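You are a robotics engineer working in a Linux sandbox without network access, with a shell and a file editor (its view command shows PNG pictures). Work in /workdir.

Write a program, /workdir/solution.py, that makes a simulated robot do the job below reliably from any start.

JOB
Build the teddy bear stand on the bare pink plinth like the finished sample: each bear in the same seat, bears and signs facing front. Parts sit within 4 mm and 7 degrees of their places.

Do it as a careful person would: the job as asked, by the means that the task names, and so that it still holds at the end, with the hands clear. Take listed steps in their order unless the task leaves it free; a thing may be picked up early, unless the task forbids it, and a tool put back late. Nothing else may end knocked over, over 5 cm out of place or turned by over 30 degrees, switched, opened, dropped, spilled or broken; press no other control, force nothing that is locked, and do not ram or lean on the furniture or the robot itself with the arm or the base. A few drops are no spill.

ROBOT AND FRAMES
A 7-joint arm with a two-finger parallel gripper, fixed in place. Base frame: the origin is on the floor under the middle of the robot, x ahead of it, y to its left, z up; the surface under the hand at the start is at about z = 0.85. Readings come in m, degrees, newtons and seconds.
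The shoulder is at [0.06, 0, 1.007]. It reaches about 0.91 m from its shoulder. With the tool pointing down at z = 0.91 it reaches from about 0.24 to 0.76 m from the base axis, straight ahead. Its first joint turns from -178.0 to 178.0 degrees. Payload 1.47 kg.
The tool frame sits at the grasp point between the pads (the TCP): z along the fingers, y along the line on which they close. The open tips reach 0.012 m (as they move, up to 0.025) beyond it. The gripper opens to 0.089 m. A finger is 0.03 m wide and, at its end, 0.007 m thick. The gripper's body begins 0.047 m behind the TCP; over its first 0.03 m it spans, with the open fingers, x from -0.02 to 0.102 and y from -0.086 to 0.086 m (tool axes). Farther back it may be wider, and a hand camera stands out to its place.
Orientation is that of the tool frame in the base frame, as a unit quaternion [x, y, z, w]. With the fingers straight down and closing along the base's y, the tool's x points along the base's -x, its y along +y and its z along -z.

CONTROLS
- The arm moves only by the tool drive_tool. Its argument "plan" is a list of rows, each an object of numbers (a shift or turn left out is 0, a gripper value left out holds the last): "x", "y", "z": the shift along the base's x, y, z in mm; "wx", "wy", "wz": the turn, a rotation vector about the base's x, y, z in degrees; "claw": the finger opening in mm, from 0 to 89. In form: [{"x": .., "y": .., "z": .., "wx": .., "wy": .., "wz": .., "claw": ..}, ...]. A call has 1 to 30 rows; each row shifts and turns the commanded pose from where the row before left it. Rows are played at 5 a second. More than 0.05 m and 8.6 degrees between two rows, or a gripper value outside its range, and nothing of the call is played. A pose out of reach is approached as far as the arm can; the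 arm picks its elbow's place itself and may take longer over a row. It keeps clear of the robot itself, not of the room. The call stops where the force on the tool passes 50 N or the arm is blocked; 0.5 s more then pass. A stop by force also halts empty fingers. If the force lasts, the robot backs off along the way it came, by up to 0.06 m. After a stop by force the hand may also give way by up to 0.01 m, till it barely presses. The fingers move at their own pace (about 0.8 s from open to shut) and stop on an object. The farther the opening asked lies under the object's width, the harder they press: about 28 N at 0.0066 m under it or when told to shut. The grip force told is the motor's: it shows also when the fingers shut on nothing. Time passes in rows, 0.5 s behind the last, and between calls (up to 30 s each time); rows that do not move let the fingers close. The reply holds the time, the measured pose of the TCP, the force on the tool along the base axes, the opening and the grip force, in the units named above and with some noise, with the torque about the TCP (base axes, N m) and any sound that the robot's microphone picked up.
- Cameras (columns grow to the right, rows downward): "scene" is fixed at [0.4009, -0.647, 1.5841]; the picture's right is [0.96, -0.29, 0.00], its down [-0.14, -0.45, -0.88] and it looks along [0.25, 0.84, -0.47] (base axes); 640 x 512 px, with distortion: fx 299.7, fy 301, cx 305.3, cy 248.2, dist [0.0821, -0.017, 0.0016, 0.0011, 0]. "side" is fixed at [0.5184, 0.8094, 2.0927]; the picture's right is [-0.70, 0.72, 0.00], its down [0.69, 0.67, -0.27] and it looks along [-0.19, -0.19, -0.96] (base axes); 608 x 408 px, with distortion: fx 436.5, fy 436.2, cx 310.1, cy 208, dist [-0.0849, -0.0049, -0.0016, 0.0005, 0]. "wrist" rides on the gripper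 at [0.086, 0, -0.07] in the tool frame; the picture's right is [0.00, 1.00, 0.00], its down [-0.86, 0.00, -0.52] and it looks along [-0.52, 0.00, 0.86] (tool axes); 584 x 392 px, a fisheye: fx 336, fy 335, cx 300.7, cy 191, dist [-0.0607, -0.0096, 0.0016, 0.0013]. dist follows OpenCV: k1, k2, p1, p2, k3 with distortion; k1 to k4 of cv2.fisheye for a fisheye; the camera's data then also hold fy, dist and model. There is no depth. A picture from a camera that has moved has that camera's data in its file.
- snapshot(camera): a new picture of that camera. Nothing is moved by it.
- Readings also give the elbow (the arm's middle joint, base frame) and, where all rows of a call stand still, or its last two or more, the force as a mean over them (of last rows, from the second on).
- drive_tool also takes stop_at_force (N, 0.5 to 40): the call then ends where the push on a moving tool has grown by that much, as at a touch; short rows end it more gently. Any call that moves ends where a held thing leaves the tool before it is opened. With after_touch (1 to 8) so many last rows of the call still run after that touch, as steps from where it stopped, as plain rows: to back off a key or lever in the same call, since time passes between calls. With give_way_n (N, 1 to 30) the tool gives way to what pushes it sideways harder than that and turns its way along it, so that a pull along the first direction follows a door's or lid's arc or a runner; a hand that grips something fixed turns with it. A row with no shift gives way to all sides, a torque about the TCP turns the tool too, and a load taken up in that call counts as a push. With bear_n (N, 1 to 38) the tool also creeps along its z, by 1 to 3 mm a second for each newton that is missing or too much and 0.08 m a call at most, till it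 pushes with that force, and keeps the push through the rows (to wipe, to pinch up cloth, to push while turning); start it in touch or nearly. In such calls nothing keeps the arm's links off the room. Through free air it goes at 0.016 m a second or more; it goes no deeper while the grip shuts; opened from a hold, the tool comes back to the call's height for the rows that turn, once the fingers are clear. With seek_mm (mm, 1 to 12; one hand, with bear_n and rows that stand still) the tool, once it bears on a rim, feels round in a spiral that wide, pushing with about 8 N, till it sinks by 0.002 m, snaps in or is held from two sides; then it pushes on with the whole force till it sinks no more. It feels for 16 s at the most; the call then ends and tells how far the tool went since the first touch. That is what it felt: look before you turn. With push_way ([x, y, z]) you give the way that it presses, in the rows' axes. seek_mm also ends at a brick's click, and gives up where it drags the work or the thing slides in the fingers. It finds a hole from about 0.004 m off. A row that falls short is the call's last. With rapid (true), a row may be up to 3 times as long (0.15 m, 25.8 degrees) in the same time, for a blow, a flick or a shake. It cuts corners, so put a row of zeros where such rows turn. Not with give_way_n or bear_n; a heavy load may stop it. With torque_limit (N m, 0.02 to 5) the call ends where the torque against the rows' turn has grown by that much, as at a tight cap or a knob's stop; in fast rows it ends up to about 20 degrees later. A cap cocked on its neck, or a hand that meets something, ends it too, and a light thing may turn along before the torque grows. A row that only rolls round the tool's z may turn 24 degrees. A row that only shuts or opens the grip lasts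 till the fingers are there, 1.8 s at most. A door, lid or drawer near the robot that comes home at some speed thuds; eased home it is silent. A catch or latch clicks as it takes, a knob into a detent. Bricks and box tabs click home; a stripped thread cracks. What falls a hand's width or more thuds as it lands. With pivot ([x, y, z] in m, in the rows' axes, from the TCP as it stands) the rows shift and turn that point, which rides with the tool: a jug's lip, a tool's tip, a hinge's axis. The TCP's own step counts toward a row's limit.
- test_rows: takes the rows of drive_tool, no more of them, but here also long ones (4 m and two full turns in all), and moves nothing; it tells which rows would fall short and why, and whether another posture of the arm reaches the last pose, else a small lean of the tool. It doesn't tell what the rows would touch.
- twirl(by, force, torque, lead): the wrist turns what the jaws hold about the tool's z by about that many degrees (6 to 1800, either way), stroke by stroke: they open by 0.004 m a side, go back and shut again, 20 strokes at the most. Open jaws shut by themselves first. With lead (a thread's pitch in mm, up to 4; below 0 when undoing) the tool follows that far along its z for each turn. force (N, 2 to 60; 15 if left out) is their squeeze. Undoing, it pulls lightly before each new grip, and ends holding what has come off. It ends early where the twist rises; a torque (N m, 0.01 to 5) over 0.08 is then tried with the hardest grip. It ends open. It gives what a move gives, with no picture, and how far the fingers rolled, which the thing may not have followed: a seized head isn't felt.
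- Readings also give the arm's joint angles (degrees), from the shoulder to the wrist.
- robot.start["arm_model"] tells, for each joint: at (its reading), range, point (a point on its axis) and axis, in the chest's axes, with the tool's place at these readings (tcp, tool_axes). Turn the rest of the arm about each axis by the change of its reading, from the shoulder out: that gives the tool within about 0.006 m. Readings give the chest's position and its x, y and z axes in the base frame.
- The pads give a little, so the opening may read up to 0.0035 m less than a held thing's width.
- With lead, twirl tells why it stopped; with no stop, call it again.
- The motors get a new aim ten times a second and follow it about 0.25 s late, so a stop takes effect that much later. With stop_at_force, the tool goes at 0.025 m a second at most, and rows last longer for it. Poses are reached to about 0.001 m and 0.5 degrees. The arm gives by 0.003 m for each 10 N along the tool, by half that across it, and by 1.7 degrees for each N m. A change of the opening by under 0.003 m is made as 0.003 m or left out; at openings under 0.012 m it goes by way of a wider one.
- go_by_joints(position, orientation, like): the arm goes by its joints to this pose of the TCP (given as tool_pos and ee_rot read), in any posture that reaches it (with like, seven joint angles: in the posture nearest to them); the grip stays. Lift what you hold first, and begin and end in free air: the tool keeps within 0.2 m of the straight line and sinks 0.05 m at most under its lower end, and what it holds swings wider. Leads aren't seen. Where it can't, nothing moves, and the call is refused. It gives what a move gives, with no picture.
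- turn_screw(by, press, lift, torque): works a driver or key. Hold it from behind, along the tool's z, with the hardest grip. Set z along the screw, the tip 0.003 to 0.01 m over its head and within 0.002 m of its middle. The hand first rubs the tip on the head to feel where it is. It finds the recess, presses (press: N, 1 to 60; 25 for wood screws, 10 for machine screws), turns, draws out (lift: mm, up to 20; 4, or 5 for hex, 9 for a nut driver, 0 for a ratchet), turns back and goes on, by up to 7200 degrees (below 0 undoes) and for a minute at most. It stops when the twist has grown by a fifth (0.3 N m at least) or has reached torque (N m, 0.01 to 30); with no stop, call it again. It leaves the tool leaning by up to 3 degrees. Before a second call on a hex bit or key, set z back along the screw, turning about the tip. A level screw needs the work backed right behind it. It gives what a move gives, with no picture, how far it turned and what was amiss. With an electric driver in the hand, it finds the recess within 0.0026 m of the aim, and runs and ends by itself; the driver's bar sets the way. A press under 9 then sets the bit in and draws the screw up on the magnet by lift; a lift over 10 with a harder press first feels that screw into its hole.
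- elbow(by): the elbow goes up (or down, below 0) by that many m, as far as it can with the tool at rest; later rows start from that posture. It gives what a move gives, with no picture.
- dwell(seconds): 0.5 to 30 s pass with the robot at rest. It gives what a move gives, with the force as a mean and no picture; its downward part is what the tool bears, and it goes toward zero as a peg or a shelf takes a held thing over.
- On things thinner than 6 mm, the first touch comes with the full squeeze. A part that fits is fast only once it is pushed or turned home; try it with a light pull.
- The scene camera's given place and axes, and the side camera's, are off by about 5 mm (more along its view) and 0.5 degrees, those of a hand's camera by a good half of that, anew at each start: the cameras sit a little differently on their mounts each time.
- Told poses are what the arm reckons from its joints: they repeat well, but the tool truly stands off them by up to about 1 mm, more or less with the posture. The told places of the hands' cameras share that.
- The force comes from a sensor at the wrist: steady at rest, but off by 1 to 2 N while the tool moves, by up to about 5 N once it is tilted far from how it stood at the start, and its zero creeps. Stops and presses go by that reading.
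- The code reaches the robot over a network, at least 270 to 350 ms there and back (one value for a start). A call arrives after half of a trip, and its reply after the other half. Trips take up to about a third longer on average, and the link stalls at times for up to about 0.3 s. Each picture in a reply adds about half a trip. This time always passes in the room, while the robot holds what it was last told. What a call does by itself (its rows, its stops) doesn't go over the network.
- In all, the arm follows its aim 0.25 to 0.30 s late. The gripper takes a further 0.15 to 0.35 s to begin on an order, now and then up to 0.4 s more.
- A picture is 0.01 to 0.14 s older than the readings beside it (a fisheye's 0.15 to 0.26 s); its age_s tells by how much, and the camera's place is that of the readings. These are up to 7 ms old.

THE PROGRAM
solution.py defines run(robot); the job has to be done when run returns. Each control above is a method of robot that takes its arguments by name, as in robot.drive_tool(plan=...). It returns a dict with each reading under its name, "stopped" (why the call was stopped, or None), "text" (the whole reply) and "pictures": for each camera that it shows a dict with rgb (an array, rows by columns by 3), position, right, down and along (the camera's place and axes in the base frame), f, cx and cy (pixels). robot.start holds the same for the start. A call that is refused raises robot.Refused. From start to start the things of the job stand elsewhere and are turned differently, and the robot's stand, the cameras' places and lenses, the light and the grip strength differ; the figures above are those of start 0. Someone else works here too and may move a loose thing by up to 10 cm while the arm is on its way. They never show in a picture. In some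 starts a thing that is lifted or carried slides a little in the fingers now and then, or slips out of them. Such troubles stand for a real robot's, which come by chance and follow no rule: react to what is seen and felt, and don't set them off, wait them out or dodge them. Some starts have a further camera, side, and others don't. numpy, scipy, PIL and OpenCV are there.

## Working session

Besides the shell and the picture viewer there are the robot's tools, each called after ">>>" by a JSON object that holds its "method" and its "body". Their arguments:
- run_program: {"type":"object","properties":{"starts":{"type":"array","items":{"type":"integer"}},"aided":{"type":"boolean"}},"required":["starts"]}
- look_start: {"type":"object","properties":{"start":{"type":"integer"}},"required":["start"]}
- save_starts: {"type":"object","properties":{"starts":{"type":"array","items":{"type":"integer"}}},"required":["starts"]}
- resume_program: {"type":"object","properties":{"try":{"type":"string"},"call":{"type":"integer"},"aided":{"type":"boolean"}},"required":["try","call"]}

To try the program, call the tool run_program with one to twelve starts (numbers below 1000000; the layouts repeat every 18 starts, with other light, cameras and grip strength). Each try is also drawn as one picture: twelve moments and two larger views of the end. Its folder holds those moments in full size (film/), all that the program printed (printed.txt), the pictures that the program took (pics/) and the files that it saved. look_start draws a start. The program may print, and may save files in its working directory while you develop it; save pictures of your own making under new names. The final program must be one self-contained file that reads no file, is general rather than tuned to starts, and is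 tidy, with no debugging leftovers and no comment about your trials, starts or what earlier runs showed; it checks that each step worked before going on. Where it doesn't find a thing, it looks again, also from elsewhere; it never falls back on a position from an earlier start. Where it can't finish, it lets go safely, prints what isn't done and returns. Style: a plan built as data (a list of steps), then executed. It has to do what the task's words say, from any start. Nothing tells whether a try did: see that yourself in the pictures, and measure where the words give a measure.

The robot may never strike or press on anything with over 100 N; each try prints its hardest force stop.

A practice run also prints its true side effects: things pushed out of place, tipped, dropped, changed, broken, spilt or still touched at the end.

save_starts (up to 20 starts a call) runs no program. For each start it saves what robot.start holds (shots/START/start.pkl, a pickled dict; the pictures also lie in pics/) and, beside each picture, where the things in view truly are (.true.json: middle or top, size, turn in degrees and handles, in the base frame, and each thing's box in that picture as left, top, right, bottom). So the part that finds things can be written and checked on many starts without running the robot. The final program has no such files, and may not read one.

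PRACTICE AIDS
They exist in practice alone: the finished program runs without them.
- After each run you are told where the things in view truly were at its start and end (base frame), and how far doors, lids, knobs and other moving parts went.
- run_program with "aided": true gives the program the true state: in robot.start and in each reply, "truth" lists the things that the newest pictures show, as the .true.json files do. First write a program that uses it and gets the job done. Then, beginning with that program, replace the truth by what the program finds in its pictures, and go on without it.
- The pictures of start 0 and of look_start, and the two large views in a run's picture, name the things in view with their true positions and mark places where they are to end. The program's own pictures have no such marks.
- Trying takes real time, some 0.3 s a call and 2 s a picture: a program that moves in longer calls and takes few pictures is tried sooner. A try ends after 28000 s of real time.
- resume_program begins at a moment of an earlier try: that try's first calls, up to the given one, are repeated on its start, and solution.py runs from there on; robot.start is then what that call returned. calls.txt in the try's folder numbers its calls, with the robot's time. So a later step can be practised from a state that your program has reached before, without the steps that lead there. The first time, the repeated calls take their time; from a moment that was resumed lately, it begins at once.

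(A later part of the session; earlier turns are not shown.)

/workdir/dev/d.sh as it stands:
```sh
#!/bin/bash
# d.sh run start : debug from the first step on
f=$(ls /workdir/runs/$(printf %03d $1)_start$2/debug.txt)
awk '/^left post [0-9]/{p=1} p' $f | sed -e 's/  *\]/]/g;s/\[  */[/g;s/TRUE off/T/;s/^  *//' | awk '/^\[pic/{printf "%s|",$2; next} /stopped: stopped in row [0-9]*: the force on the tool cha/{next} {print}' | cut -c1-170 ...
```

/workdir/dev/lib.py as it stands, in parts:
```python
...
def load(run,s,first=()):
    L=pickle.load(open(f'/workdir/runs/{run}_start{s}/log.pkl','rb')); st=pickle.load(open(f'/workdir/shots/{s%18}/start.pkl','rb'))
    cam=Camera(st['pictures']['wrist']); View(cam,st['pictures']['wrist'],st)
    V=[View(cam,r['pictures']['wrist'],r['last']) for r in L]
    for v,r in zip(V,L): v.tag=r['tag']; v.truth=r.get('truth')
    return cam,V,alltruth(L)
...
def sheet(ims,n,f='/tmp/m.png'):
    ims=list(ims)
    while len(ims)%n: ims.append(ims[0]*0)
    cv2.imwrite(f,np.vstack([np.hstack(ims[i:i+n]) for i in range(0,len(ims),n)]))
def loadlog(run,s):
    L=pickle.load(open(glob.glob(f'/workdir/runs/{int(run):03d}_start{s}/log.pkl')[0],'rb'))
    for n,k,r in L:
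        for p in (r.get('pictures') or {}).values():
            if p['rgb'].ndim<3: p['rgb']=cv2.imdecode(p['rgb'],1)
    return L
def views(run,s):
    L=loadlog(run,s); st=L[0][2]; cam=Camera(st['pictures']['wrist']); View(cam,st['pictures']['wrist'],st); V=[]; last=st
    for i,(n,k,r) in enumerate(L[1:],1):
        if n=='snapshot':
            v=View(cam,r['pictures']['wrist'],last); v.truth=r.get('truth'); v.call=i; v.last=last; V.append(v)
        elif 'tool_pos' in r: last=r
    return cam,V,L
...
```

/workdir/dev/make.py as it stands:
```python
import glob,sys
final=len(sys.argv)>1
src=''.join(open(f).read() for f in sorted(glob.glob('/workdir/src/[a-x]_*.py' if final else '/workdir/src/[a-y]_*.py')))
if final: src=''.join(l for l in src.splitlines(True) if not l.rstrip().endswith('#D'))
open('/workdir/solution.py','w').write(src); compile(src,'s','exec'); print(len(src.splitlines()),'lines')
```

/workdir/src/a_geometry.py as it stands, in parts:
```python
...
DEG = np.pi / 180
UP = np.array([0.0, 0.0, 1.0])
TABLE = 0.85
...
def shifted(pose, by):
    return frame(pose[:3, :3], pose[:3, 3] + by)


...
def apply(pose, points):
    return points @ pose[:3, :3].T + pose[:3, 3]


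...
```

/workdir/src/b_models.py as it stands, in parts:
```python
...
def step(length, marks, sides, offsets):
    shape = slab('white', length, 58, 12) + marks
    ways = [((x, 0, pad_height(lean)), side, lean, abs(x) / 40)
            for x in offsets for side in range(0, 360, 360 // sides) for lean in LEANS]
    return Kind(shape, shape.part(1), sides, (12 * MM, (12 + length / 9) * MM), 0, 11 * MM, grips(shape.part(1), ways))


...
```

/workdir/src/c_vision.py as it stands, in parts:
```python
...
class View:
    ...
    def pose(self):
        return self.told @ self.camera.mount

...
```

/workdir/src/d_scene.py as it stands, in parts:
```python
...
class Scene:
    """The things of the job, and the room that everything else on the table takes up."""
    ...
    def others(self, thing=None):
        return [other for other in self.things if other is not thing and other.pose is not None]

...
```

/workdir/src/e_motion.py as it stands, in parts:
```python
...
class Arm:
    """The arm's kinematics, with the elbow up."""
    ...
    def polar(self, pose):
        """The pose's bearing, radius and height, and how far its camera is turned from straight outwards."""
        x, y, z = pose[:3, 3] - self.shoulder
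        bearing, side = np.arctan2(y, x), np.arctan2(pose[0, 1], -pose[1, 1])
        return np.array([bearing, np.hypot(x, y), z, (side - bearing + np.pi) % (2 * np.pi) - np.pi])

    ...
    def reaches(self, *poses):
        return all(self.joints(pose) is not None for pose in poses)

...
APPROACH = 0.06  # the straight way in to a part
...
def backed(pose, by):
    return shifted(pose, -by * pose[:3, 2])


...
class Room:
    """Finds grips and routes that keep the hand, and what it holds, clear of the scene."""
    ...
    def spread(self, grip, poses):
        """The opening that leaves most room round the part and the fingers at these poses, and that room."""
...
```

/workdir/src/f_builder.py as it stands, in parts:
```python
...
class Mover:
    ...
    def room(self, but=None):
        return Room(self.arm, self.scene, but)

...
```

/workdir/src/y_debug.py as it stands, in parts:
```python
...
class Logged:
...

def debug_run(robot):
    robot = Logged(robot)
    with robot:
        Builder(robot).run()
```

View /workdir/runs/025_start8/film.png

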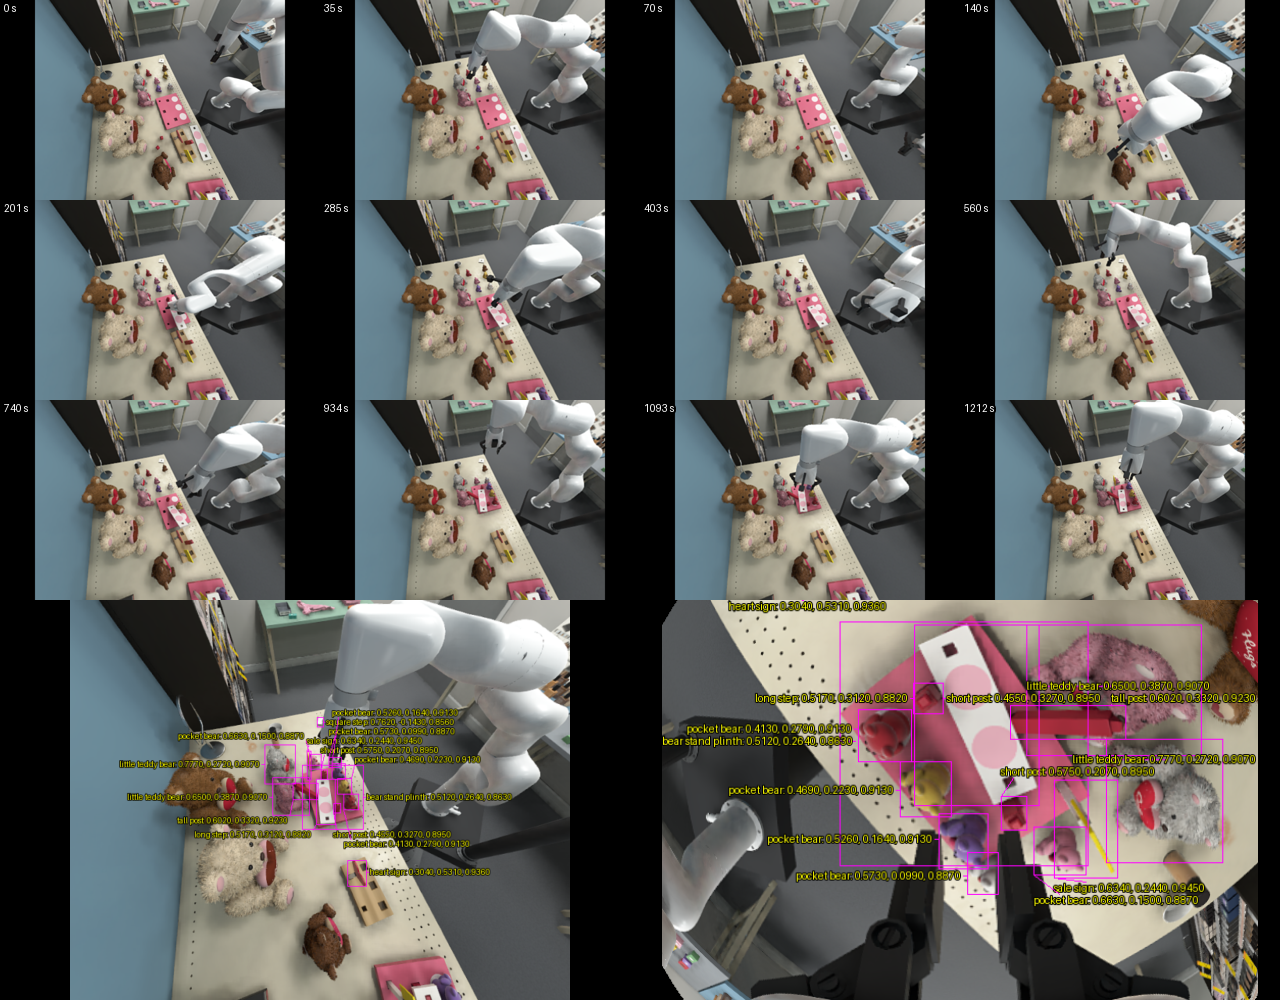

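```bash
cd /workdir && bash dev/d.sh 25 8 | grep -v "^[0-9|]*[a-z]* [a-z]* \[0\.[0-9 ]*" | sed -n '48,140p'; cat > /tmp/a.py <<'E'
exec(open('/workdir/dev/lib.py').read())
cam,V,L=views(25,8)
last=None
for i,v in enumerate(V):
    P=[t for t in v.truth if 'plinth' in t['name']]
    if P and (last is None or np.linalg.norm(np.array(P[0]['centre'])-last)>.002): print(i,v.call,P[0]); last=np.array(P[0]['centre'])
E
python /tmp/a.py
```

```text
seated -7.3 [0.2, 0.1, 3.2]
long step: nothing bears the long step
route 0.0 1.13 0.01
40|41|42|plinth 0.8 [-0.  -0.3  0.] 0.03
check left post -0.14 0.08 moved 2.8 mm 11.5 deg T [0.8 -4.5 -0.4] yaw 11.8 tilt 4
check right post 0.46 0.77 moved 0.2 mm 1.1 deg T [-0.  -0.5 -0.1] yaw -0.8 tilt 0
left post [-0.15   0.826  0.865] 0 0 0
left post [-0.186  0.858  0.865] 0 0 0
left post [-0.15   0.826  0.865] 0 0 0
left post 434.1
left post [-0.146  0.834  0.865] 0 0 0
left post 575.5
yellow bear 702.8
grip 0.72 [0.012 0.012] lean [8, 8] w 0.0423 roll [7, 3]
130|check yellow bear 0.62 0.72 moved 0.4 mm 0.1 deg T [1.6 -0.7 -0.5] yaw -0.2 tilt 0
route 0.0 1.13 0.01
131|check yellow bear 0.76 0.82 moved 0.6 mm 0.2 deg T [1.1 -1.  -0.5] yaw -0.1 tilt 0
132|check yellow bear 0.81 0.86 moved 0.3 mm 0.1 deg T [0.8 -1.  -0.3] yaw -0.1 tilt 0
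grip 0.0432 0.0423 28.0 [0.1, -0.8, 0.7]
route 0.09 1.029 0.01
133|plinth 0.65 [-0.1  0.1  0.4] 0.02
134|held 0.62 0.84 | 0.57 0.84 [-0.   0.6 -0.1] [-0.3  0.1  0.1] T [0.9 -0.5  0.] yaw 1.1 tilt 0
plinth 0.65 [-0.2  0.1  0.1] 0.02
135|held 0.64 0.87 | 0.59 0.88 [-0.1  0.6 -0.2] [-0.4  0.3  0.1] T [0.9 -0.4 -0.2] yaw 1.0 tilt 0
plinth 0.65 [-0.  -0.   0.4] 0.05
seated 0.2 [0.1, -0.8, 1.2]
136|check yellow bear 0.68 0.84 moved 0.1 mm 0.4 deg T [0.6 -0.4 -0.6] yaw 0.6 tilt 0
red bear 737.4
grip 1.25 [0.012 0.012] lean [16, 16] w 0.0423 roll [54, -7]
route 0.0 1.13 0.01
137|check red bear 0.34 0.61 moved 0.2 mm 0.5 deg T [0.8 -0.1 -0.6] yaw -0.1 tilt 0
route 0.0 1.13 0.01
138|check red bear 0.5 0.68 moved 0.9 mm 0.0 deg T [0.3 -0.9 -0.6] yaw -0.1 tilt 0
139|check red bear 0.66 0.76 moved 0.1 mm 0.1 deg T [0.3 -1.  -0.5] yaw 0.0 tilt 0
grip 0.0432 0.0423 28.0 [0.2, -0.6, 0.8]
route 0.105 1.043 0.01
140|plinth 0.51 [-0.3  0.   0.4] 0.15
141|held 0.59 0.62 | 0.60 0.60 [1.  0.5 0.1] [-0.1  0.1 -0.] T [0.9 0.1 0.8] yaw 0.3 tilt 0
plinth 0.51 [-0.4  0.   0.4] 0.16
142|held 0.51 0.55 | 0.52 0.58 [1.  0.6 0.1] [-0.   0.1 -0.] T [0.5 -0.3 -0.] yaw 0.3 tilt 0
plinth 0.49 [-0.4 -0.1  0.4] 0.18
seated 0.7 [0.2, -0.8, 1.0]
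143|check red bear 0.6 0.6 moved 0.4 mm 0.8 deg T [0.9 -0.5 -0.8] yaw 0.8 tilt 0
purple bear 775.4
grip 0.37 [0.012 0.012] lean [8, 8] w 0.0423 roll [19, 13]
route 0.0 1.13 0.01
144|check purple bear 0.6 0.83 moved 0.3 mm 0.7 deg T [1.5  0.1 -0.6] yaw 0.7 tilt 0
route 0.0 1.13 0.01
145|check purple bear 0.83 0.89 moved 0.4 mm 0.2 deg T [1.3 -0.2 -0.5] yaw 0.5 tilt 0
146|check purple bear 0.82 0.91 moved 0.5 mm 0.0 deg T [1.1 -0.6 -0.4] yaw 0.5 tilt 0
grip 0.0432 0.0423 28.5 [-0.1, -0.6, 0.8]
route 0.09 1.029 0.01
147|plinth 0.61 [-0.4 -0.3  0.4] 0.04
148|held 0.67 0.92 | 0.67 0.90 [0.2 0.4 0.2] [-0.  -0.1 -0.1] T [0.8 -0.3  0.2] yaw 0.1 tilt 1
plinth 0.61 [-0.5 -0.2  0.3] 0.04
149|held 0.67 0.88 | 0.67 0.88 [0.  0.5 0.2] [0.  -0.2 -0.1] T [0.8 -0.   0.4] yaw 0.1 tilt 0
plinth 0.67 [-0.6 -0.2  0.1] 0.07
seated 0.6 [-0.3, -1.3, 0.8]
150|check purple bear 0.75 0.89 moved 0.6 mm 0.1 deg T [0.6 -0.6 -0.5] yaw 0.1 tilt 0
tall post 807.9
grip 0.56 [0.0118 0.012] lean [8, 8] w 0.02 roll [-21, 2]
route 0.0 1.13 0.01
151|check tall post 0.28 0.62 moved 0.4 mm 1.6 deg T [0.7 -0.8  0.6] yaw -0.4 tilt 0
route 0.0 1.13 0.01
152|check tall post 0.55 0.85 moved 0.3 mm 0.4 deg T [0.6 -1.1  0.6] yaw -0.1 tilt 0
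153|check tall post 0.78 0.96 moved 0.2 mm 0.2 deg T [0.4 -1.2  0.6] yaw -0.2 tilt 0
grip 0.0201 0.02 27.7 [0.2, -0.8, 0.5]
route 0.09 1.018 0.01
154|plinth 0.09 [0.1  0.5 -0.] 0.08
route 0.015 1.13 0.01
155|plinth again 0.22 0.58 (np.float64(0.12939597181299997), np.float64(1.8965341720831443))
route 0.015 1.162 0.01
156|held 0.56 0.94 | 0.58 0.91 [0.2 0.4 0.2] [0.1 -0.2  0.] T [-0.3 -1.   0.2] yaw 0.1 tilt 0
plinth 0.66 [-1.2 -0.1  0.1] 0.01
tall post: the arm fell short
route 0.0 1.13 0.01
157|158|159|plinth 0.63 [-0.4  0.   0.] 0.06
check right post 0.47 0.7 moved 0.1 mm 1.0 deg T [1.1 -0.6 -0.] yaw 0.2 tilt 0
check red bear 0.5 0.61 moved 1.4 mm 0.7 deg T [1.9 -0.1 -0.9] yaw 0.2 tilt 0
check yellow bear 0.52 0.55 moved 2.2 mm 0.1 deg T [1.1  0.  -0.7] yaw 0.6 tilt 0
check purple bear 0.57 0.65 moved 4.3 mm 0.0 deg T [1.1 -0.3 -0.5] yaw -0.7 tilt 0
check white bear -0.09 0.12 moved 3.4 mm 1.0 deg T [-3.5 -17.6 -26.6] yaw 19.9 tilt 0
found long step 0.7 0.94 T [0.9 -0.4 -0.4] yaw -0.1 tilt 0
found tall post 0.51 0.85 T [-6.  -4.2 -8.6] yaw 8.9 tilt 48
found white bear 0.58 0.61 T [0.3  1.5 -2.9] yaw 0.3 tilt 0
long step 1017.0
long step: there is no grip on the long step
184|185|186|plinth 0.77 [-0.5  0.  -0.] 0.05
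check right post 0.52 0.69 moved 1.3 mm 1.4 deg T [1.6 -1.4 -0.1] yaw -1.2 tilt 0
check long step 0.69 0.94 moved 0.4 mm 0.0 deg T [0.7 -0.6 -0.3] yaw -0.1 tilt 0
check tall post 0.53 0.76 moved 0.4 mm 0.1 deg T [-6.3 -4.  -8.4] yaw 8.9 tilt 48
check red bear 0.47 0.58 moved 0.2 mm 0.5 deg T [1.5 -0.1 -1.] yaw 0.7 tilt 0
check yellow bear 0.5 0.55 moved 0.5 mm 0.8 deg T [1.1  0.1 -0.9] yaw -0.2 tilt 0
0 4 {'name': 'bear stand plinth', 'centre': [0.412, 0.345, 0.863], 'size': [0.27, 0.194, 0.026], 'yaw': -43.0, 'tilt': 0, 'foot_top_z': [0.85, 0.876]}
154 472 {'name': 'bear stand plinth', 'centre': [0.512, 0.264, 0.863], 'size': [0.27, 0.194, 0.026], 'yaw': -45.0, 'tilt': 0, 'foot_top_z': [0.85, 0.876]}
```

```bash
cd /workdir && bash dev/d.sh 25 0 | grep -v "^[0-9|]*[a-z]* [a-z]* \[0\.[0-9 ]*" | awk '/^red bear [0-9]/{p=1} p' | grep -v "^route\|^plinth" | head -120
```

```text
red bear 284.1
grip 1.15 [0.012 0.012] lean [8, 8] w 0.0423 roll [20, -33]
55|check red bear 0.39 0.6 moved 0.3 mm 0.1 deg T [0.5  0.1 -0.7] yaw 0.5 tilt 0
56|check red bear 0.56 0.72 moved 0.8 mm 0.1 deg T [-0.1 -0.4 -0.7] yaw 0.6 tilt 0
57|check red bear 0.69 0.78 moved 0.3 mm 0.3 deg T [-0.3 -0.5 -0.5] yaw 0.3 tilt 0
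grip 0.0432 0.0423 28.0 [-0.1, 0.6, 2.5]
[call 176 stopped: stopped in row 8: the held thing left the too]
[call 176 ['heard: thud']]
red bear: stopped in row 8: the held thing left the tool; the commanded pose is now the measured one
58|59|60|check purple bear 0.51 0.62 moved 0.5 mm 0.9 deg T [1.1  0.9 -0.6] yaw 0.5 tilt 0
check pink bear 0.63 0.6 moved 0.3 mm 0.7 deg T [0.8  1.  -0.7] yaw 0.5 tilt 0
found red bear 0.55 0.55 T [0.8 -0.1  0.3] yaw -0.3 tilt 105
red bear 326.5
grip 0.77 [0.012 0.012] lean [16, 18] w 0.0538 roll [48, 42]
61|check red bear 0.63 0.63 moved 0.7 mm 0.9 deg T [-0.1 -0.4  0.3] yaw 0.7 tilt 105
62|check red bear 0.75 0.61 moved 0.7 mm 0.3 deg T [-0.4 -1.   0.3] yaw 0.3 tilt 105
63|check red bear 0.7 0.67 moved 0.9 mm 0.6 deg T [-0.8 -1.5  0.3] yaw -0.3 tilt 105
grip 0.0536 0.0538 27.7 [-0.1, 0.8, 0.5]
64|held 0.68 0.59 | 0.67 0.61 [0.5 -0.1  0.1] [-0.1 -0.   0.1] T [-0.9 -1.   0.2] yaw -0.8 tilt 103
65|held 0.68 0.61 | 0.65 0.59 [0.5 -0.2  0.1] [-0.2 -0.   0.2] T [-0.8 -0.8 -0.1] yaw -1.0 tilt 103
seated -0.8 [0.2, 0.6, -0.1]
66|check red bear 0.71 0.58 moved 1.2 mm 0.4 deg T [-0.1 -0.4  1.9] yaw 0.4 tilt 105
red bear 361.2
grip 0.05 [0.012 0.012] lean [8, 8] w 0.0423 roll [40, 40]
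67|check red bear 0.69 0.62 moved 0.5 mm 0.2 deg T [0.3 -0.1  1.9] yaw 0.6 tilt 105
68|check red bear 0.79 0.55 moved 0.3 mm 0.2 deg T [0.1 -0.2  1.8] yaw 0.4 tilt 105
69|check red bear 0.52 0.73 moved 0.3 mm 0.2 deg T [-0.  -0.4  1.7] yaw 0.2 tilt 105
grip 0.0432 0.0423 27.7 [0.1, 0.5, 0.0]
70|held 0.44 0.64 | 0.47 0.73 [-0.2 -0.  -0.] [0.2 -0.1 -0.2] T [-0.8 -0.6  1.4] yaw -0.4 tilt 105
71|held 0.46 0.62 | 0.50 0.70 [-0.1  0.  -0.1] [0.3 -0.2 -0.5] T [-0.2 -0.1  1.3] yaw -0.6 tilt 106
seated -0.9 [-0.1, 0.5, 0.7]
72|check red bear 0.79 0.52 moved 0.7 mm 0.3 deg T [-0.6  0.4  1.9] yaw 0.3 tilt 105
red bear 393.8
grip 0.55 [0.012 0.012] lean [8, 8] w 0.0423 roll [-140, -81]
73|check red bear 0.35 0.54 moved 1.6 mm 0.4 deg T [-1.4 -1.   1.9] yaw 0.7 tilt 105
74|check red bear 0.39 0.4 moved 1.1 mm 0.5 deg T [-1.1 -0.1  1.8] yaw 0.2 tilt 105
75|check red bear 0.22 0.43 moved 0.2 mm 0.0 deg T [-1.2 -0.2  1.6] yaw 0.2 tilt 105
grip 0.0432 0.0423 27.9 [0.0, 0.6, -0.2]
76|held 0.28 0.36 | 0.29 0.37 [-0.1  0.1  0.] [-0.   0.   0.1] T [-0.2 -0.2  0.4] yaw 0.6 tilt 105
77|held 0.27 0.36 | 0.28 0.37 [-0.1  0.1  0.1] [-0.   0.1  0.2] T [-0.4 -0.4  0.3] yaw 0.4 tilt 105
seated -1.8 [-0.3, 0.4, 0.1]
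78|check red bear 0.35 0.43 moved 1.2 mm 0.1 deg T [0.  -0.5  1.9] yaw -0.1 tilt 105
red bear 431.3
grip 0.21 [0.012 0.012] lean [8, 8] w 0.0423 roll [-81, -81]
79|check red bear 0.43 0.5 moved 0.7 mm 0.3 deg T [0.5 -1.   1.9] yaw -0.4 tilt 105
80|check red bear 0.42 0.45 moved 0.7 mm 0.3 deg T [0.  -0.5  1.8] yaw -0.1 tilt 105
81|check red bear 0.27 0.41 moved 0.2 mm 0.0 deg T [-0.1 -0.4  1.6] yaw -0.1 tilt 105
grip 0.0432 0.0423 27.7 [-0.1, 0.4, 0.2]
82|held 0.28 0.33 | 0.29 0.37 [0.6 -0.1  0.1] [0.   0.1 -0.] T [0.1 -1.2  0.8] yaw -0.5 tilt 106
83|held 0.27 0.32 | 0.28 0.35 [0.6 -0.2  0.2] [0.   0.1 -0.1] T [-0.4 -1.2  0.7] yaw 0.0 tilt 105
seated -2.1 [-0.3, 0.3, 0.4]
84|check red bear 0.36 0.43 moved 1.4 mm 0.7 deg T [-0.1 -0.2  1.9] yaw -0.3 tilt 105
red bear 463.8
grip 0.31 [0.012 0.012] lean [8, 8] w 0.0423 roll [100, 99]
85|check red bear 0.63 0.47 moved 0.2 mm 0.6 deg T [-0.  -0.   1.9] yaw -0.9 tilt 105
86|check red bear 0.8 0.55 moved 0.4 mm 0.5 deg T [-0.1  0.2  1.9] yaw -0.4 tilt 105
87|check red bear 0.58 0.71 moved 0.3 mm 0.1 deg T [-0.1 -0.1  1.7] yaw -0.3 tilt 105
grip 0.0432 0.0423 27.7 [0.1, 0.4, 0.3]
88|held 0.48 0.72 | 0.46 0.72 [-1.   0.2 -0.1] [0.1 -0.2 -0.3] T [0.2 -0.7  1.3] yaw 0.1 tilt 105
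89|held 0.48 0.72 | 0.49 0.77 [-0.9  0.2 -0.2] [0.1 -0.3 -0.4] T [-0.3 -0.4  1.9] yaw 0.2 tilt 105
seated -1.5 [0.2, 0.4, -0.3]
90|check red bear 0.81 0.57 moved 1.5 mm 0.3 deg T [-0.3 -0.2  1.9] yaw 0.3 tilt 105
red bear 499.4
grip 1.0 [0.012 0.012] lean [-24, -24] w 0.0493 roll [-81, -81]
91|route 0.0 1.13 0.01
92|check red bear 0.7 0.55 moved 0.7 mm 0.2 deg T [-0.4 -1.   1.9] yaw 0.5 tilt 105
93|check red bear 0.64 0.62 moved 0.4 mm 0.1 deg T [-0.5 -0.7  1.9] yaw 0.6 tilt 105
grip 0.0436 0.0493 28.2 [0.5, 0.6, 0.5]
94|held 0.51 0.33 | 0.56 0.52 [0.7 -0.2 -0.] [-0.   0.  -0.1] T [-1.6  1.1  1.3] yaw -1.7 tilt 105
95|held 0.52 0.37 | 0.55 0.51 [1.1 -0.5 -0.1] [-0.1  0.1 -0.2] T [-2.2  0.9  1.8] yaw -1.2 tilt 105
seated -0.2 [0.2, 0.4, 0.7]
96|check red bear 0.68 0.45 moved 3.1 mm 2.0 deg T [-0.3 -0.9  2.] yaw 0.0 tilt 105
purple bear 535.9
grip 0.52 [0.012 0.012] lean [8, 8] w 0.0423 roll [26, -14]
97|check purple bear 0.57 0.77 moved 0.6 mm 0.3 deg T [0.5  0.6 -0.7] yaw 0.3 tilt 0
98|check purple bear 0.71 0.88 moved 0.7 mm 0.4 deg T [0.4 -0.  -0.6] yaw -0.1 tilt 0
99|check purple bear 0.74 0.9 moved 0.2 mm 0.0 deg T [0.3  0.1 -0.5] yaw -0.1 tilt 0
grip 0.0432 0.0423 28.0 [-0.3, 0.7, 0.0]
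100|plinth 0.89 [-0.2 -0.  -0.4] 0.07
101|held 0.64 0.69 | 0.63 0.69 [0.6 -0.   0.] [0.  0. -0.] T [-0.1  0.6 -0.6] yaw 0.2 tilt 0
102|held 0.52 0.58 | 0.52 0.59 [0.6 -0.   0.] [0.   0.1 -0.] T [0.6 -0.5  0.2] yaw 0.2 tilt 0
seated 0.6 [-0.2, 0.6, 0.4]
103|check purple bear 0.77 0.86 moved 0.4 mm 0.6 deg T [0.4 -0.7 -0.8] yaw 0.5 tilt 0
pink bear 571.5
grip 0.88 [0.012 0.012] lean [8, 8] w 0.0423 roll [37, -25]
104|check pink bear 0.55 0.65 moved 0.8 mm 0.4 deg T [0.4  0.3 -0.7] yaw 0.2 tilt 0
105|check pink bear 0.73 0.94 moved 0.7 mm 0.2 deg T [-0.1 -0.1 -0.6] yaw -0.0 tilt 0
106|check pink bear 0.67 0.93 moved 0.5 mm 0.3 deg T [0.2 -0.4 -0.5] yaw -0.3 tilt 0
grip 0.0432 0.0423 27.3 [0.0, 0.5, 0.2]
107|plinth 0.92 [0.1 0.3 0.3] 0.21
108|held 0.60 0.80 | 0.61 0.81 [0. 0. 0.] [0. -0. -0.] T [0.3 -0.  -0.4] yaw -0.2 tilt 0
109|held 0.60 0.78 | 0.59 0.80 [0.  0. -0.] [0.  0. -0.] T [-0.5  0.2 -0.3] yaw -0.2 tilt 0
seated 0.3 [0.1, 0.6, 0.8]
110|check pink bear 0.68 0.8 moved 0.6 mm 0.5 deg T [-0.2  0.1 -0.7] yaw 0.6 tilt 0
white bear 606.1
grip 0.55 [0.012  0.0106] lean [0, 0] w 0.0423 roll [22, -17]
111|check white bear 0.46 0.51 moved 0.3 mm 1.0 deg T [0.2  1.4 -0.6] yaw -2.0 tilt 0
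112|check white bear 0.43 0.75 moved 1.1 mm 2.1 deg T [-0.2  0.5 -0.6] yaw 0.2 tilt 0
113|check white bear 0.23 0.71 moved 0.6 mm 0.1 deg T [-0.5 -0.  -0.5] yaw 0.1 tilt 0
grip 0.0432 0.0423 27.9 [0.4, 0.6, -0.3]
114|plinth 0.94 [0.1 -0.1  0.] 0.03
115|held 0.31 0.86 | 0.32 0.89 [-0.1  0.1  0.2] [-0.1 -0.2  0.1] T [-0.   0.   0.3] yaw 0.1 tilt 0
116|held 0.28 0.90 | 0.29 0.89 [-0.1  0.1  0.3] [-0.2 -0.3  0.1] T [-0.1  0.1 -0.1] yaw 0.1 tilt 0
seated 0.8 [0.3, 0.7, 0.5]
117|check white bear 0.47 0.9 moved 0.7 mm 0.2 deg T [-0.4 -0.7 -0.9] yaw -0.2 tilt 0
tall post 639.7
grip 0.66 [0.0119 0.012] lean [8, 8] w 0.02 roll [-41, -19]
118|check tall post 0.21 0.56 moved 0.1 mm 1.0 deg T [0.1 -0.5  0.5] yaw 0.2 tilt 0
119|check tall post 0.42 0.8 moved 0.4 mm 0.5 deg T [-0.1 -0.8  0.5] yaw -0.4 tilt 0
120|check tall post 0.63 0.94 moved 0.6 mm 0.2 deg T [-0.4 -1.3  0.4] yaw -0.2 tilt 0
grip 0.0202 0.02 27.3 [0.4, 1.0, 0.3]
121|plinth 0.74 [-0.3  0.1  0.2] 0.02
122|held 0.60 0.82 | 0.63 0.81 [-0.4 -0.1  0.1] [-0.1 -0.2  0.] T [-0.6 -0.9 -0.2] yaw 0.1 tilt 0
123|held 0.61 0.80 | 0.62 0.80 [-0.4 -0.2  0.1] [-0.1 -0.2  0.] T [-0.8 -0.8 -0.1] yaw 0.1 tilt 0
seated 0.3 [0.5, 0.9, 0.4]
124|check tall post 0.7 0.81 moved 0.9 mm 1.5 deg T [-0.6 -0.8  0.1] yaw -1.4 tilt 0
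square step 673.8
grip 1.15 [0.012 0.012] lean [8, 8] w 0.058 roll [-38, -19]
125|check square step 0.8 1.0 moved 0.4 mm 0.0 deg T [-0.3 -0.2 -0.2] yaw -0.3 tilt 0
126|check square step 0.85 1.0 moved 1.0 mm 0.0 deg T [-1.2 -0.1 -0.5] yaw -0.4 tilt 0
```

```bash
cd /workdir && ls runs/025_start0 && cat > dev/replay.py <<'E'
# replay.py RUN START... : runs the present src on the logged replies and saves the scene at each do()
exec(open('/workdir/dev/lib.py').read())
import io
class Done(BaseException): pass
class Fake:
    class Refused(Exception): pass
    def __init__(s,L): s.L,s.i,s.start=L,0,L[0][2]
    def off(s,*a): return ''
    def __getattr__(s,name):
        def call(**kw):
            if s.i+1>=len(s.L): raise Done
            if s.L[s.i+1][0]!=name:
                if name=='go_by_joints': raise s.Refused()
                raise Done
            s.i+=1; return s.L[s.i][2]
        return call
def state(b,step,call):
    return dict(step=step.part,call=call,poses={t.name:(t.pose,t.last) for t in b.scene.things},clutter=b.scene.clutter,bare=b.scene.bare,mount=b.camera.mount,tool=b.tool,plan=[(p.part,p.place,p.needs) for p in b.plan])
run=int(sys.argv[1])
for s in map(int,sys.argv[2:]):
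    L=loadlog(run,s); f=Fake(L); S=[]
    class B(Builder):
        def do(b,step): S.append(state(b,step,f.i)); super().do(step)
    try:
        with contextlib.redirect_stdout(io.StringIO()): B(f).run()
    except Done: pass
    print(s,f.i,len(L),[x['step'] for x in S]); pickle.dump(S,open(f'/workdir/runs/{run:03d}_start{s}/states.pkl','wb'))
E
(python dev/replay.py 25 0 3 5 > /tmp/r1.txt 2>&1 &) ; python dev/replay.py 25 7 12 ; cat /tmp/r1.txt
```

```text
calls.txt
debug.txt
film
film.png
log.pkl
pics
printed.txt
solution.py
Still running in the background as job /tmp/bash_jobs.1000/3382c2a9739f (pid 5061).
```

```bash
cd /workdir && bash dev/d.sh 25 7 | grep -v "^[0-9|]*[a-z]* [a-z]* \[-*0\.[0-9 ]*" | awk '/^yellow bear [0-9]/{p=1} p' | grep -v "^route\|^plinth" | awk 'NR<42 || /^sale sign [0-9]/{q=1} NR>=42 && !/^sale sign [0-9]/ && !r {q=0} /^sale sign [0-9]/{r=1} q' | head -100
```

```text
yellow bear 231.0
grip 1.22 [0.012 0.012] lean [8, 8] w 0.0423 roll [37, -100]
44|check yellow bear 0.52 0.77 moved 0.9 mm 0.5 deg T [0.3  0.8 -0.6] yaw -0.2 tilt 0
45|check yellow bear 0.72 0.83 moved 0.5 mm 0.5 deg T [0.4  0.4 -0.6] yaw 0.2 tilt 0
46|check yellow bear 0.79 0.88 moved 0.4 mm 0.1 deg T [0.8  0.2 -0.5] yaw 0.3 tilt 0
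grip 0.0432 0.0423 28.3 [-0.2, 0.0, -0.3]
[call 145 stopped: stopped in row 8: the held thing left the too]
[call 145 ['heard: thud']]
yellow bear: stopped in row 8: the held thing left the tool; the commanded pose is now the measured one
47|48|49|check purple bear 0.56 0.69 moved 0.4 mm 0.0 deg T [1.1  1.  -0.7] yaw -0.6 tilt 0
check pink bear 0.62 0.53 moved 5.2 mm 8.6 deg T [1.6  1.1 -0.8] yaw -1.7 tilt 0
check white bear 0.52 0.5 moved 0.6 mm 0.4 deg T [0.5  0.8 -0.7] yaw -0.6 tilt 0
found yellow bear 0.7 0.57 T [-0.1  0.2  1.7] yaw 0.2 tilt 105
yellow bear 275.2
grip 3.11 [0.0042 0.012] lean [-8, -11] w 0.0538 roll [-155, -97]
50|check yellow bear 0.71 0.51 moved 0.2 mm 0.6 deg T [-0.2  0.5  1.8] yaw -0.4 tilt 105
51|check yellow bear 0.84 0.54 moved 0.8 mm 1.5 deg T [-0.3 -0.1  1.8] yaw 1.1 tilt 105
52|check yellow bear 0.71 0.7 moved 1.1 mm 0.9 deg T [-1.  -0.5  1.9] yaw 2.0 tilt 105
grip 0.0536 0.0538 27.6 [-0.4, 0.3, 2.4]
53|held 0.67 0.60 | 0.71 0.71 [0.7  0.3 -0.3] [-0.  -0.1  0.3] T [0.4 -1.2  2.] yaw 2.5 tilt 110
54|held 0.68 0.62 | 0.74 0.84 SLID [-0.8  0.6  0.8] [0.8 -4.8  2.3] T [-0.1  0.   1.] yaw -0.0 tilt 109
seated -0.5 [-0.4, 0.0, 0.6]
55|check yellow bear 0.81 0.66 moved 0.9 mm 0.0 deg T [-0.1  0.4  1.9] yaw -0.0 tilt 105
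yellow bear 318.3
grip 0.23 [0.012 0.012] lean [8, 8] w 0.0423 roll [86, 86]
56|check yellow bear 0.67 0.65 moved 1.4 mm 0.1 deg T [0.5 1.6 1.9] yaw -0.1 tilt 105
57|check yellow bear 0.66 0.72 moved 0.5 mm 0.1 deg T [0.6 1.1 1.8] yaw 0.0 tilt 105
58|check yellow bear 0.7 0.65 moved 0.3 mm 0.2 deg T [0.9 1.1 1.5] yaw 0.2 tilt 105
grip 0.0432 0.0423 27.9 [-0.4, 0.1, -0.1]
59|held 0.64 0.72 | 0.63 0.70 [0.4 0.3 0.] [0.1  0.1 -0.1] T [0.6 0.3 1.] yaw -1.0 tilt 105
60|held 0.65 0.75 | 0.65 0.71 [0.4 0.4 0.1] [0.1  0.2 -0.2] T [1.1 -0.   0.8] yaw -0.8 tilt 105
seated -1.3 [-0.6, -0.1, 0.4]
61|check yellow bear 0.69 0.69 moved 0.9 mm 0.7 deg T [1.3 0.7 1.8] yaw -0.4 tilt 105
yellow bear 353.9
grip 0.27 [0.012 0.012] lean [8, 8] w 0.0423 roll [-94, -64]
62|check yellow bear 0.69 0.53 moved 1.0 mm 0.5 deg T [0.1 1.1 1.8] yaw -0.8 tilt 105
63|check yellow bear 0.76 0.63 moved 0.6 mm 0.6 deg T [0.4 0.5 1.7] yaw -0.3 tilt 105
64|check yellow bear 0.62 0.87 moved 0.6 mm 0.2 deg T [0.6 -0.   1.5] yaw -0.5 tilt 105
grip 0.0432 0.0423 27.8 [-0.5, -0.1, 0.2]
65|held 0.51 0.83 | 0.50 0.93 [-0.5  0.5 -0.3] [-0.  -0.2  0.3] T [-0.1 -0.3  0.6] yaw -0.5 tilt 106
66|held 0.51 0.86 | 0.50 0.87 [-0.4  0.6 -0.4] [-0.  -0.3  0.5] T [0.1 -0.3  1.8] yaw -0.2 tilt 105
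sale sign 783.4
grip 1.64 [0.012 0.012] lean [-16, -16] w 0.004 roll [-125, -83]
139|check sale sign 0.34 0.68 moved 0.7 mm 1.0 deg T [-0.9 -0.1 -0.3] yaw -0.4 tilt 0
140|check sale sign 0.48 0.88 moved 0.3 mm 0.7 deg T [-1.1  0.1 -0.4] yaw 0.3 tilt 0
141|check sale sign 0.5 0.75 moved 0.2 mm 0.2 deg T [-0.8  0.3 -0.4] yaw 0.1 tilt 0
grip 0.0041 0.004 25.7 [-0.1, 0.3, -0.4]
142|plinth 0.73 [-0.3  0.2 -0.2] 0.1
143|held 0.36 0.93 | 0.29 0.96 [-0.4  0.5  0.] [-0.1 -0.   0.3] T [-0.3  0.4  0.] yaw -0.6 tilt 0
144|held 0.38 0.94 | 0.33 0.96 [-0.1  0.5  0.1] [-0.  -0.1  0.3] T [-0.8  0.4 -0.5] yaw -0.7 tilt 0
seated 16.0 [-0.4, -0.4, -0.7]
145|held 0.35 0.94 | 0.33 0.97 [0.  0.5 0.1] [-0.  -0.1  0.4] T [-0.7 -0.5 -0.5] yaw -0.7 tilt 0
seated 1.1 [-0.6, -0.2, 0.3]
146|check sale sign 0.56 0.96 moved 0.8 mm 0.2 deg T [-1.6  0.2 -1.5] yaw -0.4 tilt 0
sale sign 828.8
grip 0.33 [0.012 0.012] lean [0, 0] w 0.004 roll [97, 7]
147|check sale sign 0.22 0.75 moved 1.2 mm 0.1 deg T [-0.3  0.  -1.5] yaw -0.4 tilt 0
148|check sale sign 0.37 0.87 moved 0.8 mm 0.1 deg T [0.4 -0.3 -1.5] yaw -0.5 tilt 0
149|check sale sign 0.43 0.84 moved 0.6 mm 0.2 deg T [0.8 -0.8 -1.5] yaw -0.3 tilt 0
grip 0.0041 0.004 25.5 [-0.4, 0.1, 0.0]
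150|plinth 0.82 [0.3 -0.3  0.1] 0.24
151|held 0.13 0.80 | 0.13 0.80 [0.5  0.6 -0.] [0.1 0.  0.2] T [-0.4 -1.2 -1.1] yaw -0.5 tilt 0
152|held 0.10 0.69 | 0.23 0.93 SLID [3.5  0.8 19.1] [0.5 -46.9  -0.5] T [-33.9 -31.9   0.2] yaw 1.1 tilt 0
sale sign: the sale sign has turned too far in the fingers
153|held 0.11 0.98 | 0.14 0.99 [3.4  0.6 19.2] [0.6 -46.9  -0.3] T [-0.2 -31.8 -33.5] yaw -0.3 tilt 47
154|held 0.13 0.99 | 0.14 0.99 [3.4  0.5 19.2] [0.6 -46.9  -0.1] T [-0.3 -31.8 -33.8] yaw -0.5 tilt 47
seated -8.0 [0.1, 0.3, -1.1]
sale sign 992.1
sale sign 1084.8
heart sign 1193.2
grip 0.84 [0.012 0.012] lean [0, 0] w 0.004 roll [61, 5]
215|check heart sign 0.47 0.61 moved 3.2 mm 0.2 deg T [2.7 -0.4  0.4] yaw -0.4 tilt 0
216|check heart sign 0.51 0.58 moved 2.6 mm 2.8 deg T [0.1 -0.2  0.4] yaw 2.4 tilt 0
217|check heart sign 0.5 0.59 moved 1.7 mm 4.8 deg T [1.5 -1.2  0.4] yaw -2.3 tilt 0
grip 0.0041 0.004 25.4 [-0.2, 0.2, 0.1]
218|plinth 0.85 [-0.5  0.5 -0.] 0.02
219|held 0.31 0.71 | 0.31 0.81 [1.8 0.1 0.] [-0.2  0.1 -0.2] T [0.1 -0.6  0.2] yaw 0.7 tilt 1
220|held 0.29 0.74 | 0.29 0.78 [1.9 0.1 0.] [-0.3  0.1 -0.4] T [-0.1 -0.6  0.2] yaw 0.9 tilt 1
seated 0.5 [-0.1, 0.1, 0.4]
221|check heart sign 0.46 0.56 moved 0.9 mm 2.3 deg T [-0.3 -0.3  0.] yaw -2.7 tilt 0
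brown bear 1226.4
grip 1.24 [0.012 0.012] lean [8, 8] w 0.0423 roll [56, -85]
222|check brown bear 0.5 0.74 moved 1.0 mm 0.2 deg T [1.1  1.1 -0.7] yaw 0.1 tilt 0
223|check brown bear 0.68 0.8 moved 0.6 mm 0.3 deg T [1.2  0.5 -0.7] yaw 0.4 tilt 0
224|check brown bear 0.74 0.85 moved 0.3 mm 0.1 deg T [1.5  0.4 -0.6] yaw 0.5 tilt 0
grip 0.0432 0.0423 27.6 [0.2, 0.4, -0.3]
225|plinth 0.67 [0.3  0.6 -0.] 0.05
226|held 0.63 0.63 | 0.63 0.63 [-0.6  0.3 -0.1] [-0.  0. -0.] T [0.3 -0.5 -0.2] yaw -0.1 tilt 0
227|held 0.63 0.67 | 0.64 0.67 [-0.7  0.4 -0.1] [0.   0.1 -0.1] T [0.1 -1.1 -0.1] yaw -0.1 tilt 0
seated 0.7 [0.0, 0.2, 0.5]
228|check brown bear 0.6 0.67 moved 0.3 mm 0.2 deg T [-0.1 -0.6 -1.2] yaw -0.6 tilt 0
final look 1262.3
229|230|231|plinth 0.74 [0.   0.5 -0.1] 0.07
check heart sign 0.38 0.48 moved 1.2 mm 3.2 deg T [-1.5  0.1  0.2] yaw 0.5 tilt 0
check red bear 0.44 0.54 moved 0.2 mm 0.6 deg T [1.  -0.5 -0.7] yaw 0.0 tilt 0
check purple bear 0.56 0.62 moved 0.4 mm 0.3 deg T [0.2  0.2 -0.7] yaw -0.6 tilt 0
check pink bear 0.59 0.6 moved 0.2 mm 0.3 deg T [0.7 -0.5 -0.9] yaw -0.2 tilt 0
check white bear 0.28 0.51 moved 0.5 mm 0.2 deg T [0.1 -0.5 -1.1] yaw -0.5 tilt 0
check brown bear 0.59 0.69 moved 0.5 mm 0.1 deg T [0.2 -0.5 -1.1] yaw -0.7 tilt 0
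Not in place: yellow bear, sale sign.
```

```bash
cat /tmp/bash_jobs.1000/3382c2a9739f/stdout /tmp/bash_jobs.1000/3382c2a9739f/stderr /tmp/r1.txt; ps aux --sort=-%cpu | head -5; nproc
```

```text
calls.txt
debug.txt
film
film.png
log.pkl
pics
printed.txt
solution.py
0 485 486 ['left post', 'right post', 'long step', 'yellow bear', 'red bear', 'red bear', 'red bear', 'red bear', 'red bear', 'red bear', 'red bear', 'purple bear', 'pink bear', 'white bear', 'tall post', 'square step', 'sale sign', 'heart sign', 'brown bear']
3 355 356 ['left post', 'right post', 'right post', 'right post', 'right post', 'right post', 'right post', 'right post', 'yellow bear', 'red bear', 'purple bear', 'tall post', 'square step', 'sale sign', 'heart sign', 'brown bear']
5 337 338 ['left post', 'left post', 'left post', 'left post', 'left post', 'left post', 'left post', 'right post', 'yellow bear', 'red bear', 'purple bear', 'tall post', 'square step', 'sale sign', 'heart sign', 'brown bear']
USER       PID %CPU %MEM    VSZ   RSS TTY      STAT START   TIME COMMAND
root         1  0.3  0.3  65404 13380 ?        S<Ll Dec24   0:50 /process_api --firecracker-init --addr 0.0.0.0:2024 --max-ws-buffer-size 32768 --block-local-connections --log-vsock-port 5002 --control-vsock-port 5001 --listen-vsock-port 2024 --tcp-readiness-only --auth-required
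root      1520  0.3  0.0      0     0 ?        I    Dec24   0:37 [kdamond.0]
2
```

```bash
cd /workdir && cat >> dev/lib.py <<'E'
def scene_of(run,s,i):
    x=pickle.load(open(f'/workdir/runs/{int(run):03d}_start{s}/states.pkl','rb'))[i]; L=pickle.load(open(f'/workdir/runs/{int(run):03d}_start{s}/log.pkl','rb'))
    sc=Scene()
    for t in sc.things: t.pose,t.last=x['poses'][t.name]
    sc.clutter,sc.bare=x['clutter'],x['bare']; return sc,Arm(L[0][2]),x
def topmap(sc,f='/tmp/m.png',extra=(),k=700):
    im=np.full((int(1.25*k),int(1.35*k),3),255,np.uint8); P=lambda p:(int((p[0]+.35)*k),int((1.0-p[1])*k))
    for p in sc.bare: cv2.circle(im,P(p),1,(200,255,200),-1)
    for p in sc.clutter[np.argsort(sc.clutter[:,2])]: cv2.circle(im,P(p),3,tuple(int(c) for c in cv2.applyColorMap(np.uint8([[min(255,(p[2]-TABLE)*900)]]),cv2.COLORMAP_JET)[0,0]),-1)
    for t in sc.others():
        for p in apply(t.pose,t.kind.skin): cv2.circle(im,P(p),1,(0,0,0),-1)
        cv2.putText(im,t.name,P(t.middle),0,.4,(0,0,255))
    for p in extra: cv2.circle(im,P(p),2,(255,0,255),-1)
    cv2.circle(im,P((.06,0)),5,(0,0,0),-1); cv2.imwrite(f,im); return im
E
cat > /tmp/a.py <<'E'
exec(open('/workdir/dev/lib.py').read())
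ims=[]
for s,i in ((3,1),(5,0)):
    sc,arm,x=scene_of(25,s,i); th=sc.parts[x['step']]; room=Room(arm,sc,th); print(s,th.pose[:3,3],arm.polar(th.pose))
    for g in th.kind.grips:
        take=th.pose@g.pose
        ps=[take,backed(take,.025),shifted(take,.033*UP),backed(take,APPROACH)]
        r=arm.reaches(ps[0],ps[-1])
        if r: print(round(arm.polar(take)[3]/DEG),round(np.arcsin(take[2,0])/DEG),r,np.round(room.spread(g,ps),4),end=' | ')
    print(); ims.append(topmap(sc)[50:600,150:750])
sheet(ims,2)
E
python /tmp/a.py
```

```text
3 [0.342 0.69  0.85 ] [1.182 0.745 0.85  1.778]
12 16 True [ 0.036 -0.002] | 12 24 True [ 0.036 -0.01 ] | 12 32 True [ 0.036 -0.024] | 12 40 True [ 0.036 -0.034] | 12 48 True [ 0.036 -0.036] | 12 56 True [ 0.036 -0.036] | -168 -48 True [ 0.036 -0.036] | -168 -40 True [ 0.036 -0.03 ] | -168 -32 True [ 0.036 -0.017] | 
5 [0.031 0.786 0.85 ] [1.607 0.787 0.85  2.109]
-60 40 True [ 0.036 -0.018] | -60 48 True [ 0.036 -0.021] | -60 56 True [ 0.036 -0.032] | 31 24 True [ 0.036 -0.01 ] | 31 32 True [ 0.036 -0.005] | 31 40 True [ 0.029 -0.009] | 31 48 True [ 0.036 -0.011] | 31 56 True [ 0.036 -0.032] | 120 -48 True [ 0.036 -0.017] | 120 -40 True [ 0.036 -0.02 ] | -149 -48 True [ 0.036 -0.015] | -149 -40 True [ 0.036 -0.015] | -149 -32 True [ 0.036 -0.016] | -149 -24 True [ 0.036 -0.006] | 
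```

View /tmp/m.png

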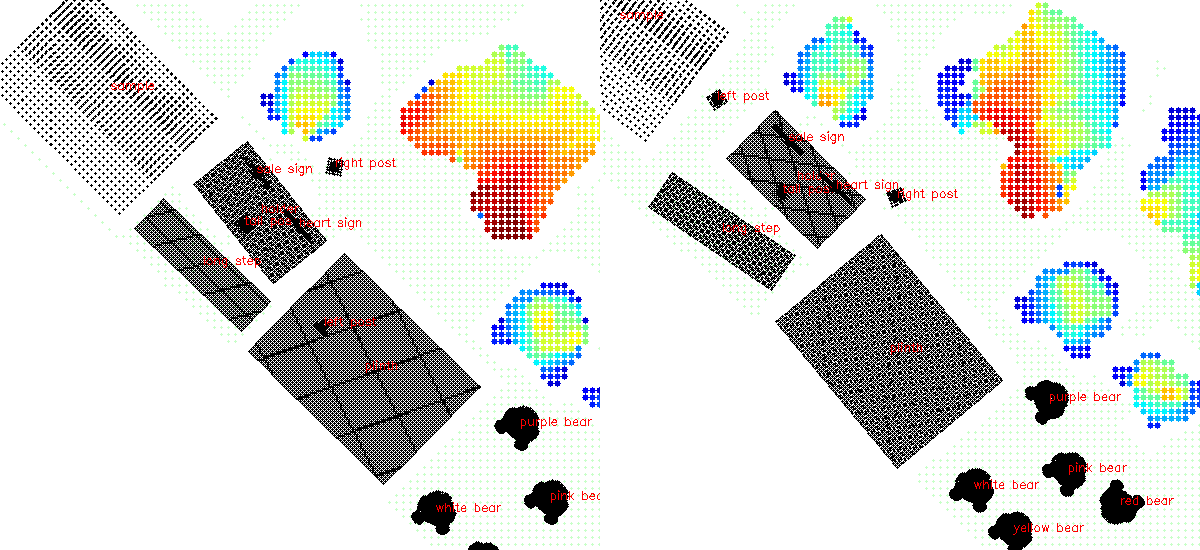

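```bash
cd /workdir && python - <<'E'
s=open('src/y_debug.py').read()
s=s[:s.index('def debug_run')]+'''MODE = {}
def debug_run(robot):
    robot = Logged(robot); S = []
    class B(Builder):
        def do(b, step, *a):
            S.append(dict(step=step.part, call=len(robot.log) - 1, poses={t.name: (t.pose, t.last) for t in b.scene.things}, clutter=b.scene.clutter, bare=b.scene.bare,
                          mount=b.camera.mount, tool=b.tool, plan=[(p.part, p.place, p.needs) for p in b.plan]))
            pickle.dump(S, open('states.pkl', 'wb'))
            if MODE.get('survey'):
                for t in b.scene.things: print(t.name, t.pose is not None)
                raise SystemExit
            return super().do(step, *a)
    with robot:
        B(robot).run()
'''
open('src/y_debug.py','w').write(s)
s=open('dev/make.py').read().replace("final=len(sys.argv)>1","final=sys.argv[1:]==['final']").replace("open('/workdir/solution.py'","if not final and sys.argv[1:]: src=src.replace('MODE = {}','MODE = '+sys.argv[1])\nopen('/workdir/solution.py'")
open('dev/make.py','w').write(s)
E
python dev/make.py "{'survey':1}"; cat /tmp/bash_jobs.1000/3382c2a9739f/stdout | tail -2 | cut -c1-300
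```

```text
1721 lines
3 355 356 ['left post', 'right post', 'right post', 'right post', 'right post', 'right post', 'right post', 'right post', 'yellow bear', 'red bear', 'purple bear', 'tall post', 'square step', 'sale sign', 'heart sign', 'brown bear']
5 337 338 ['left post', 'left post', 'left post', 'left post', 'left post', 'left post', 'left post', 'right post', 'yellow bear', 'red bear', 'purple bear', 'tall post', 'square step', 'sale sign', 'heart sign', 'brown bear']
```

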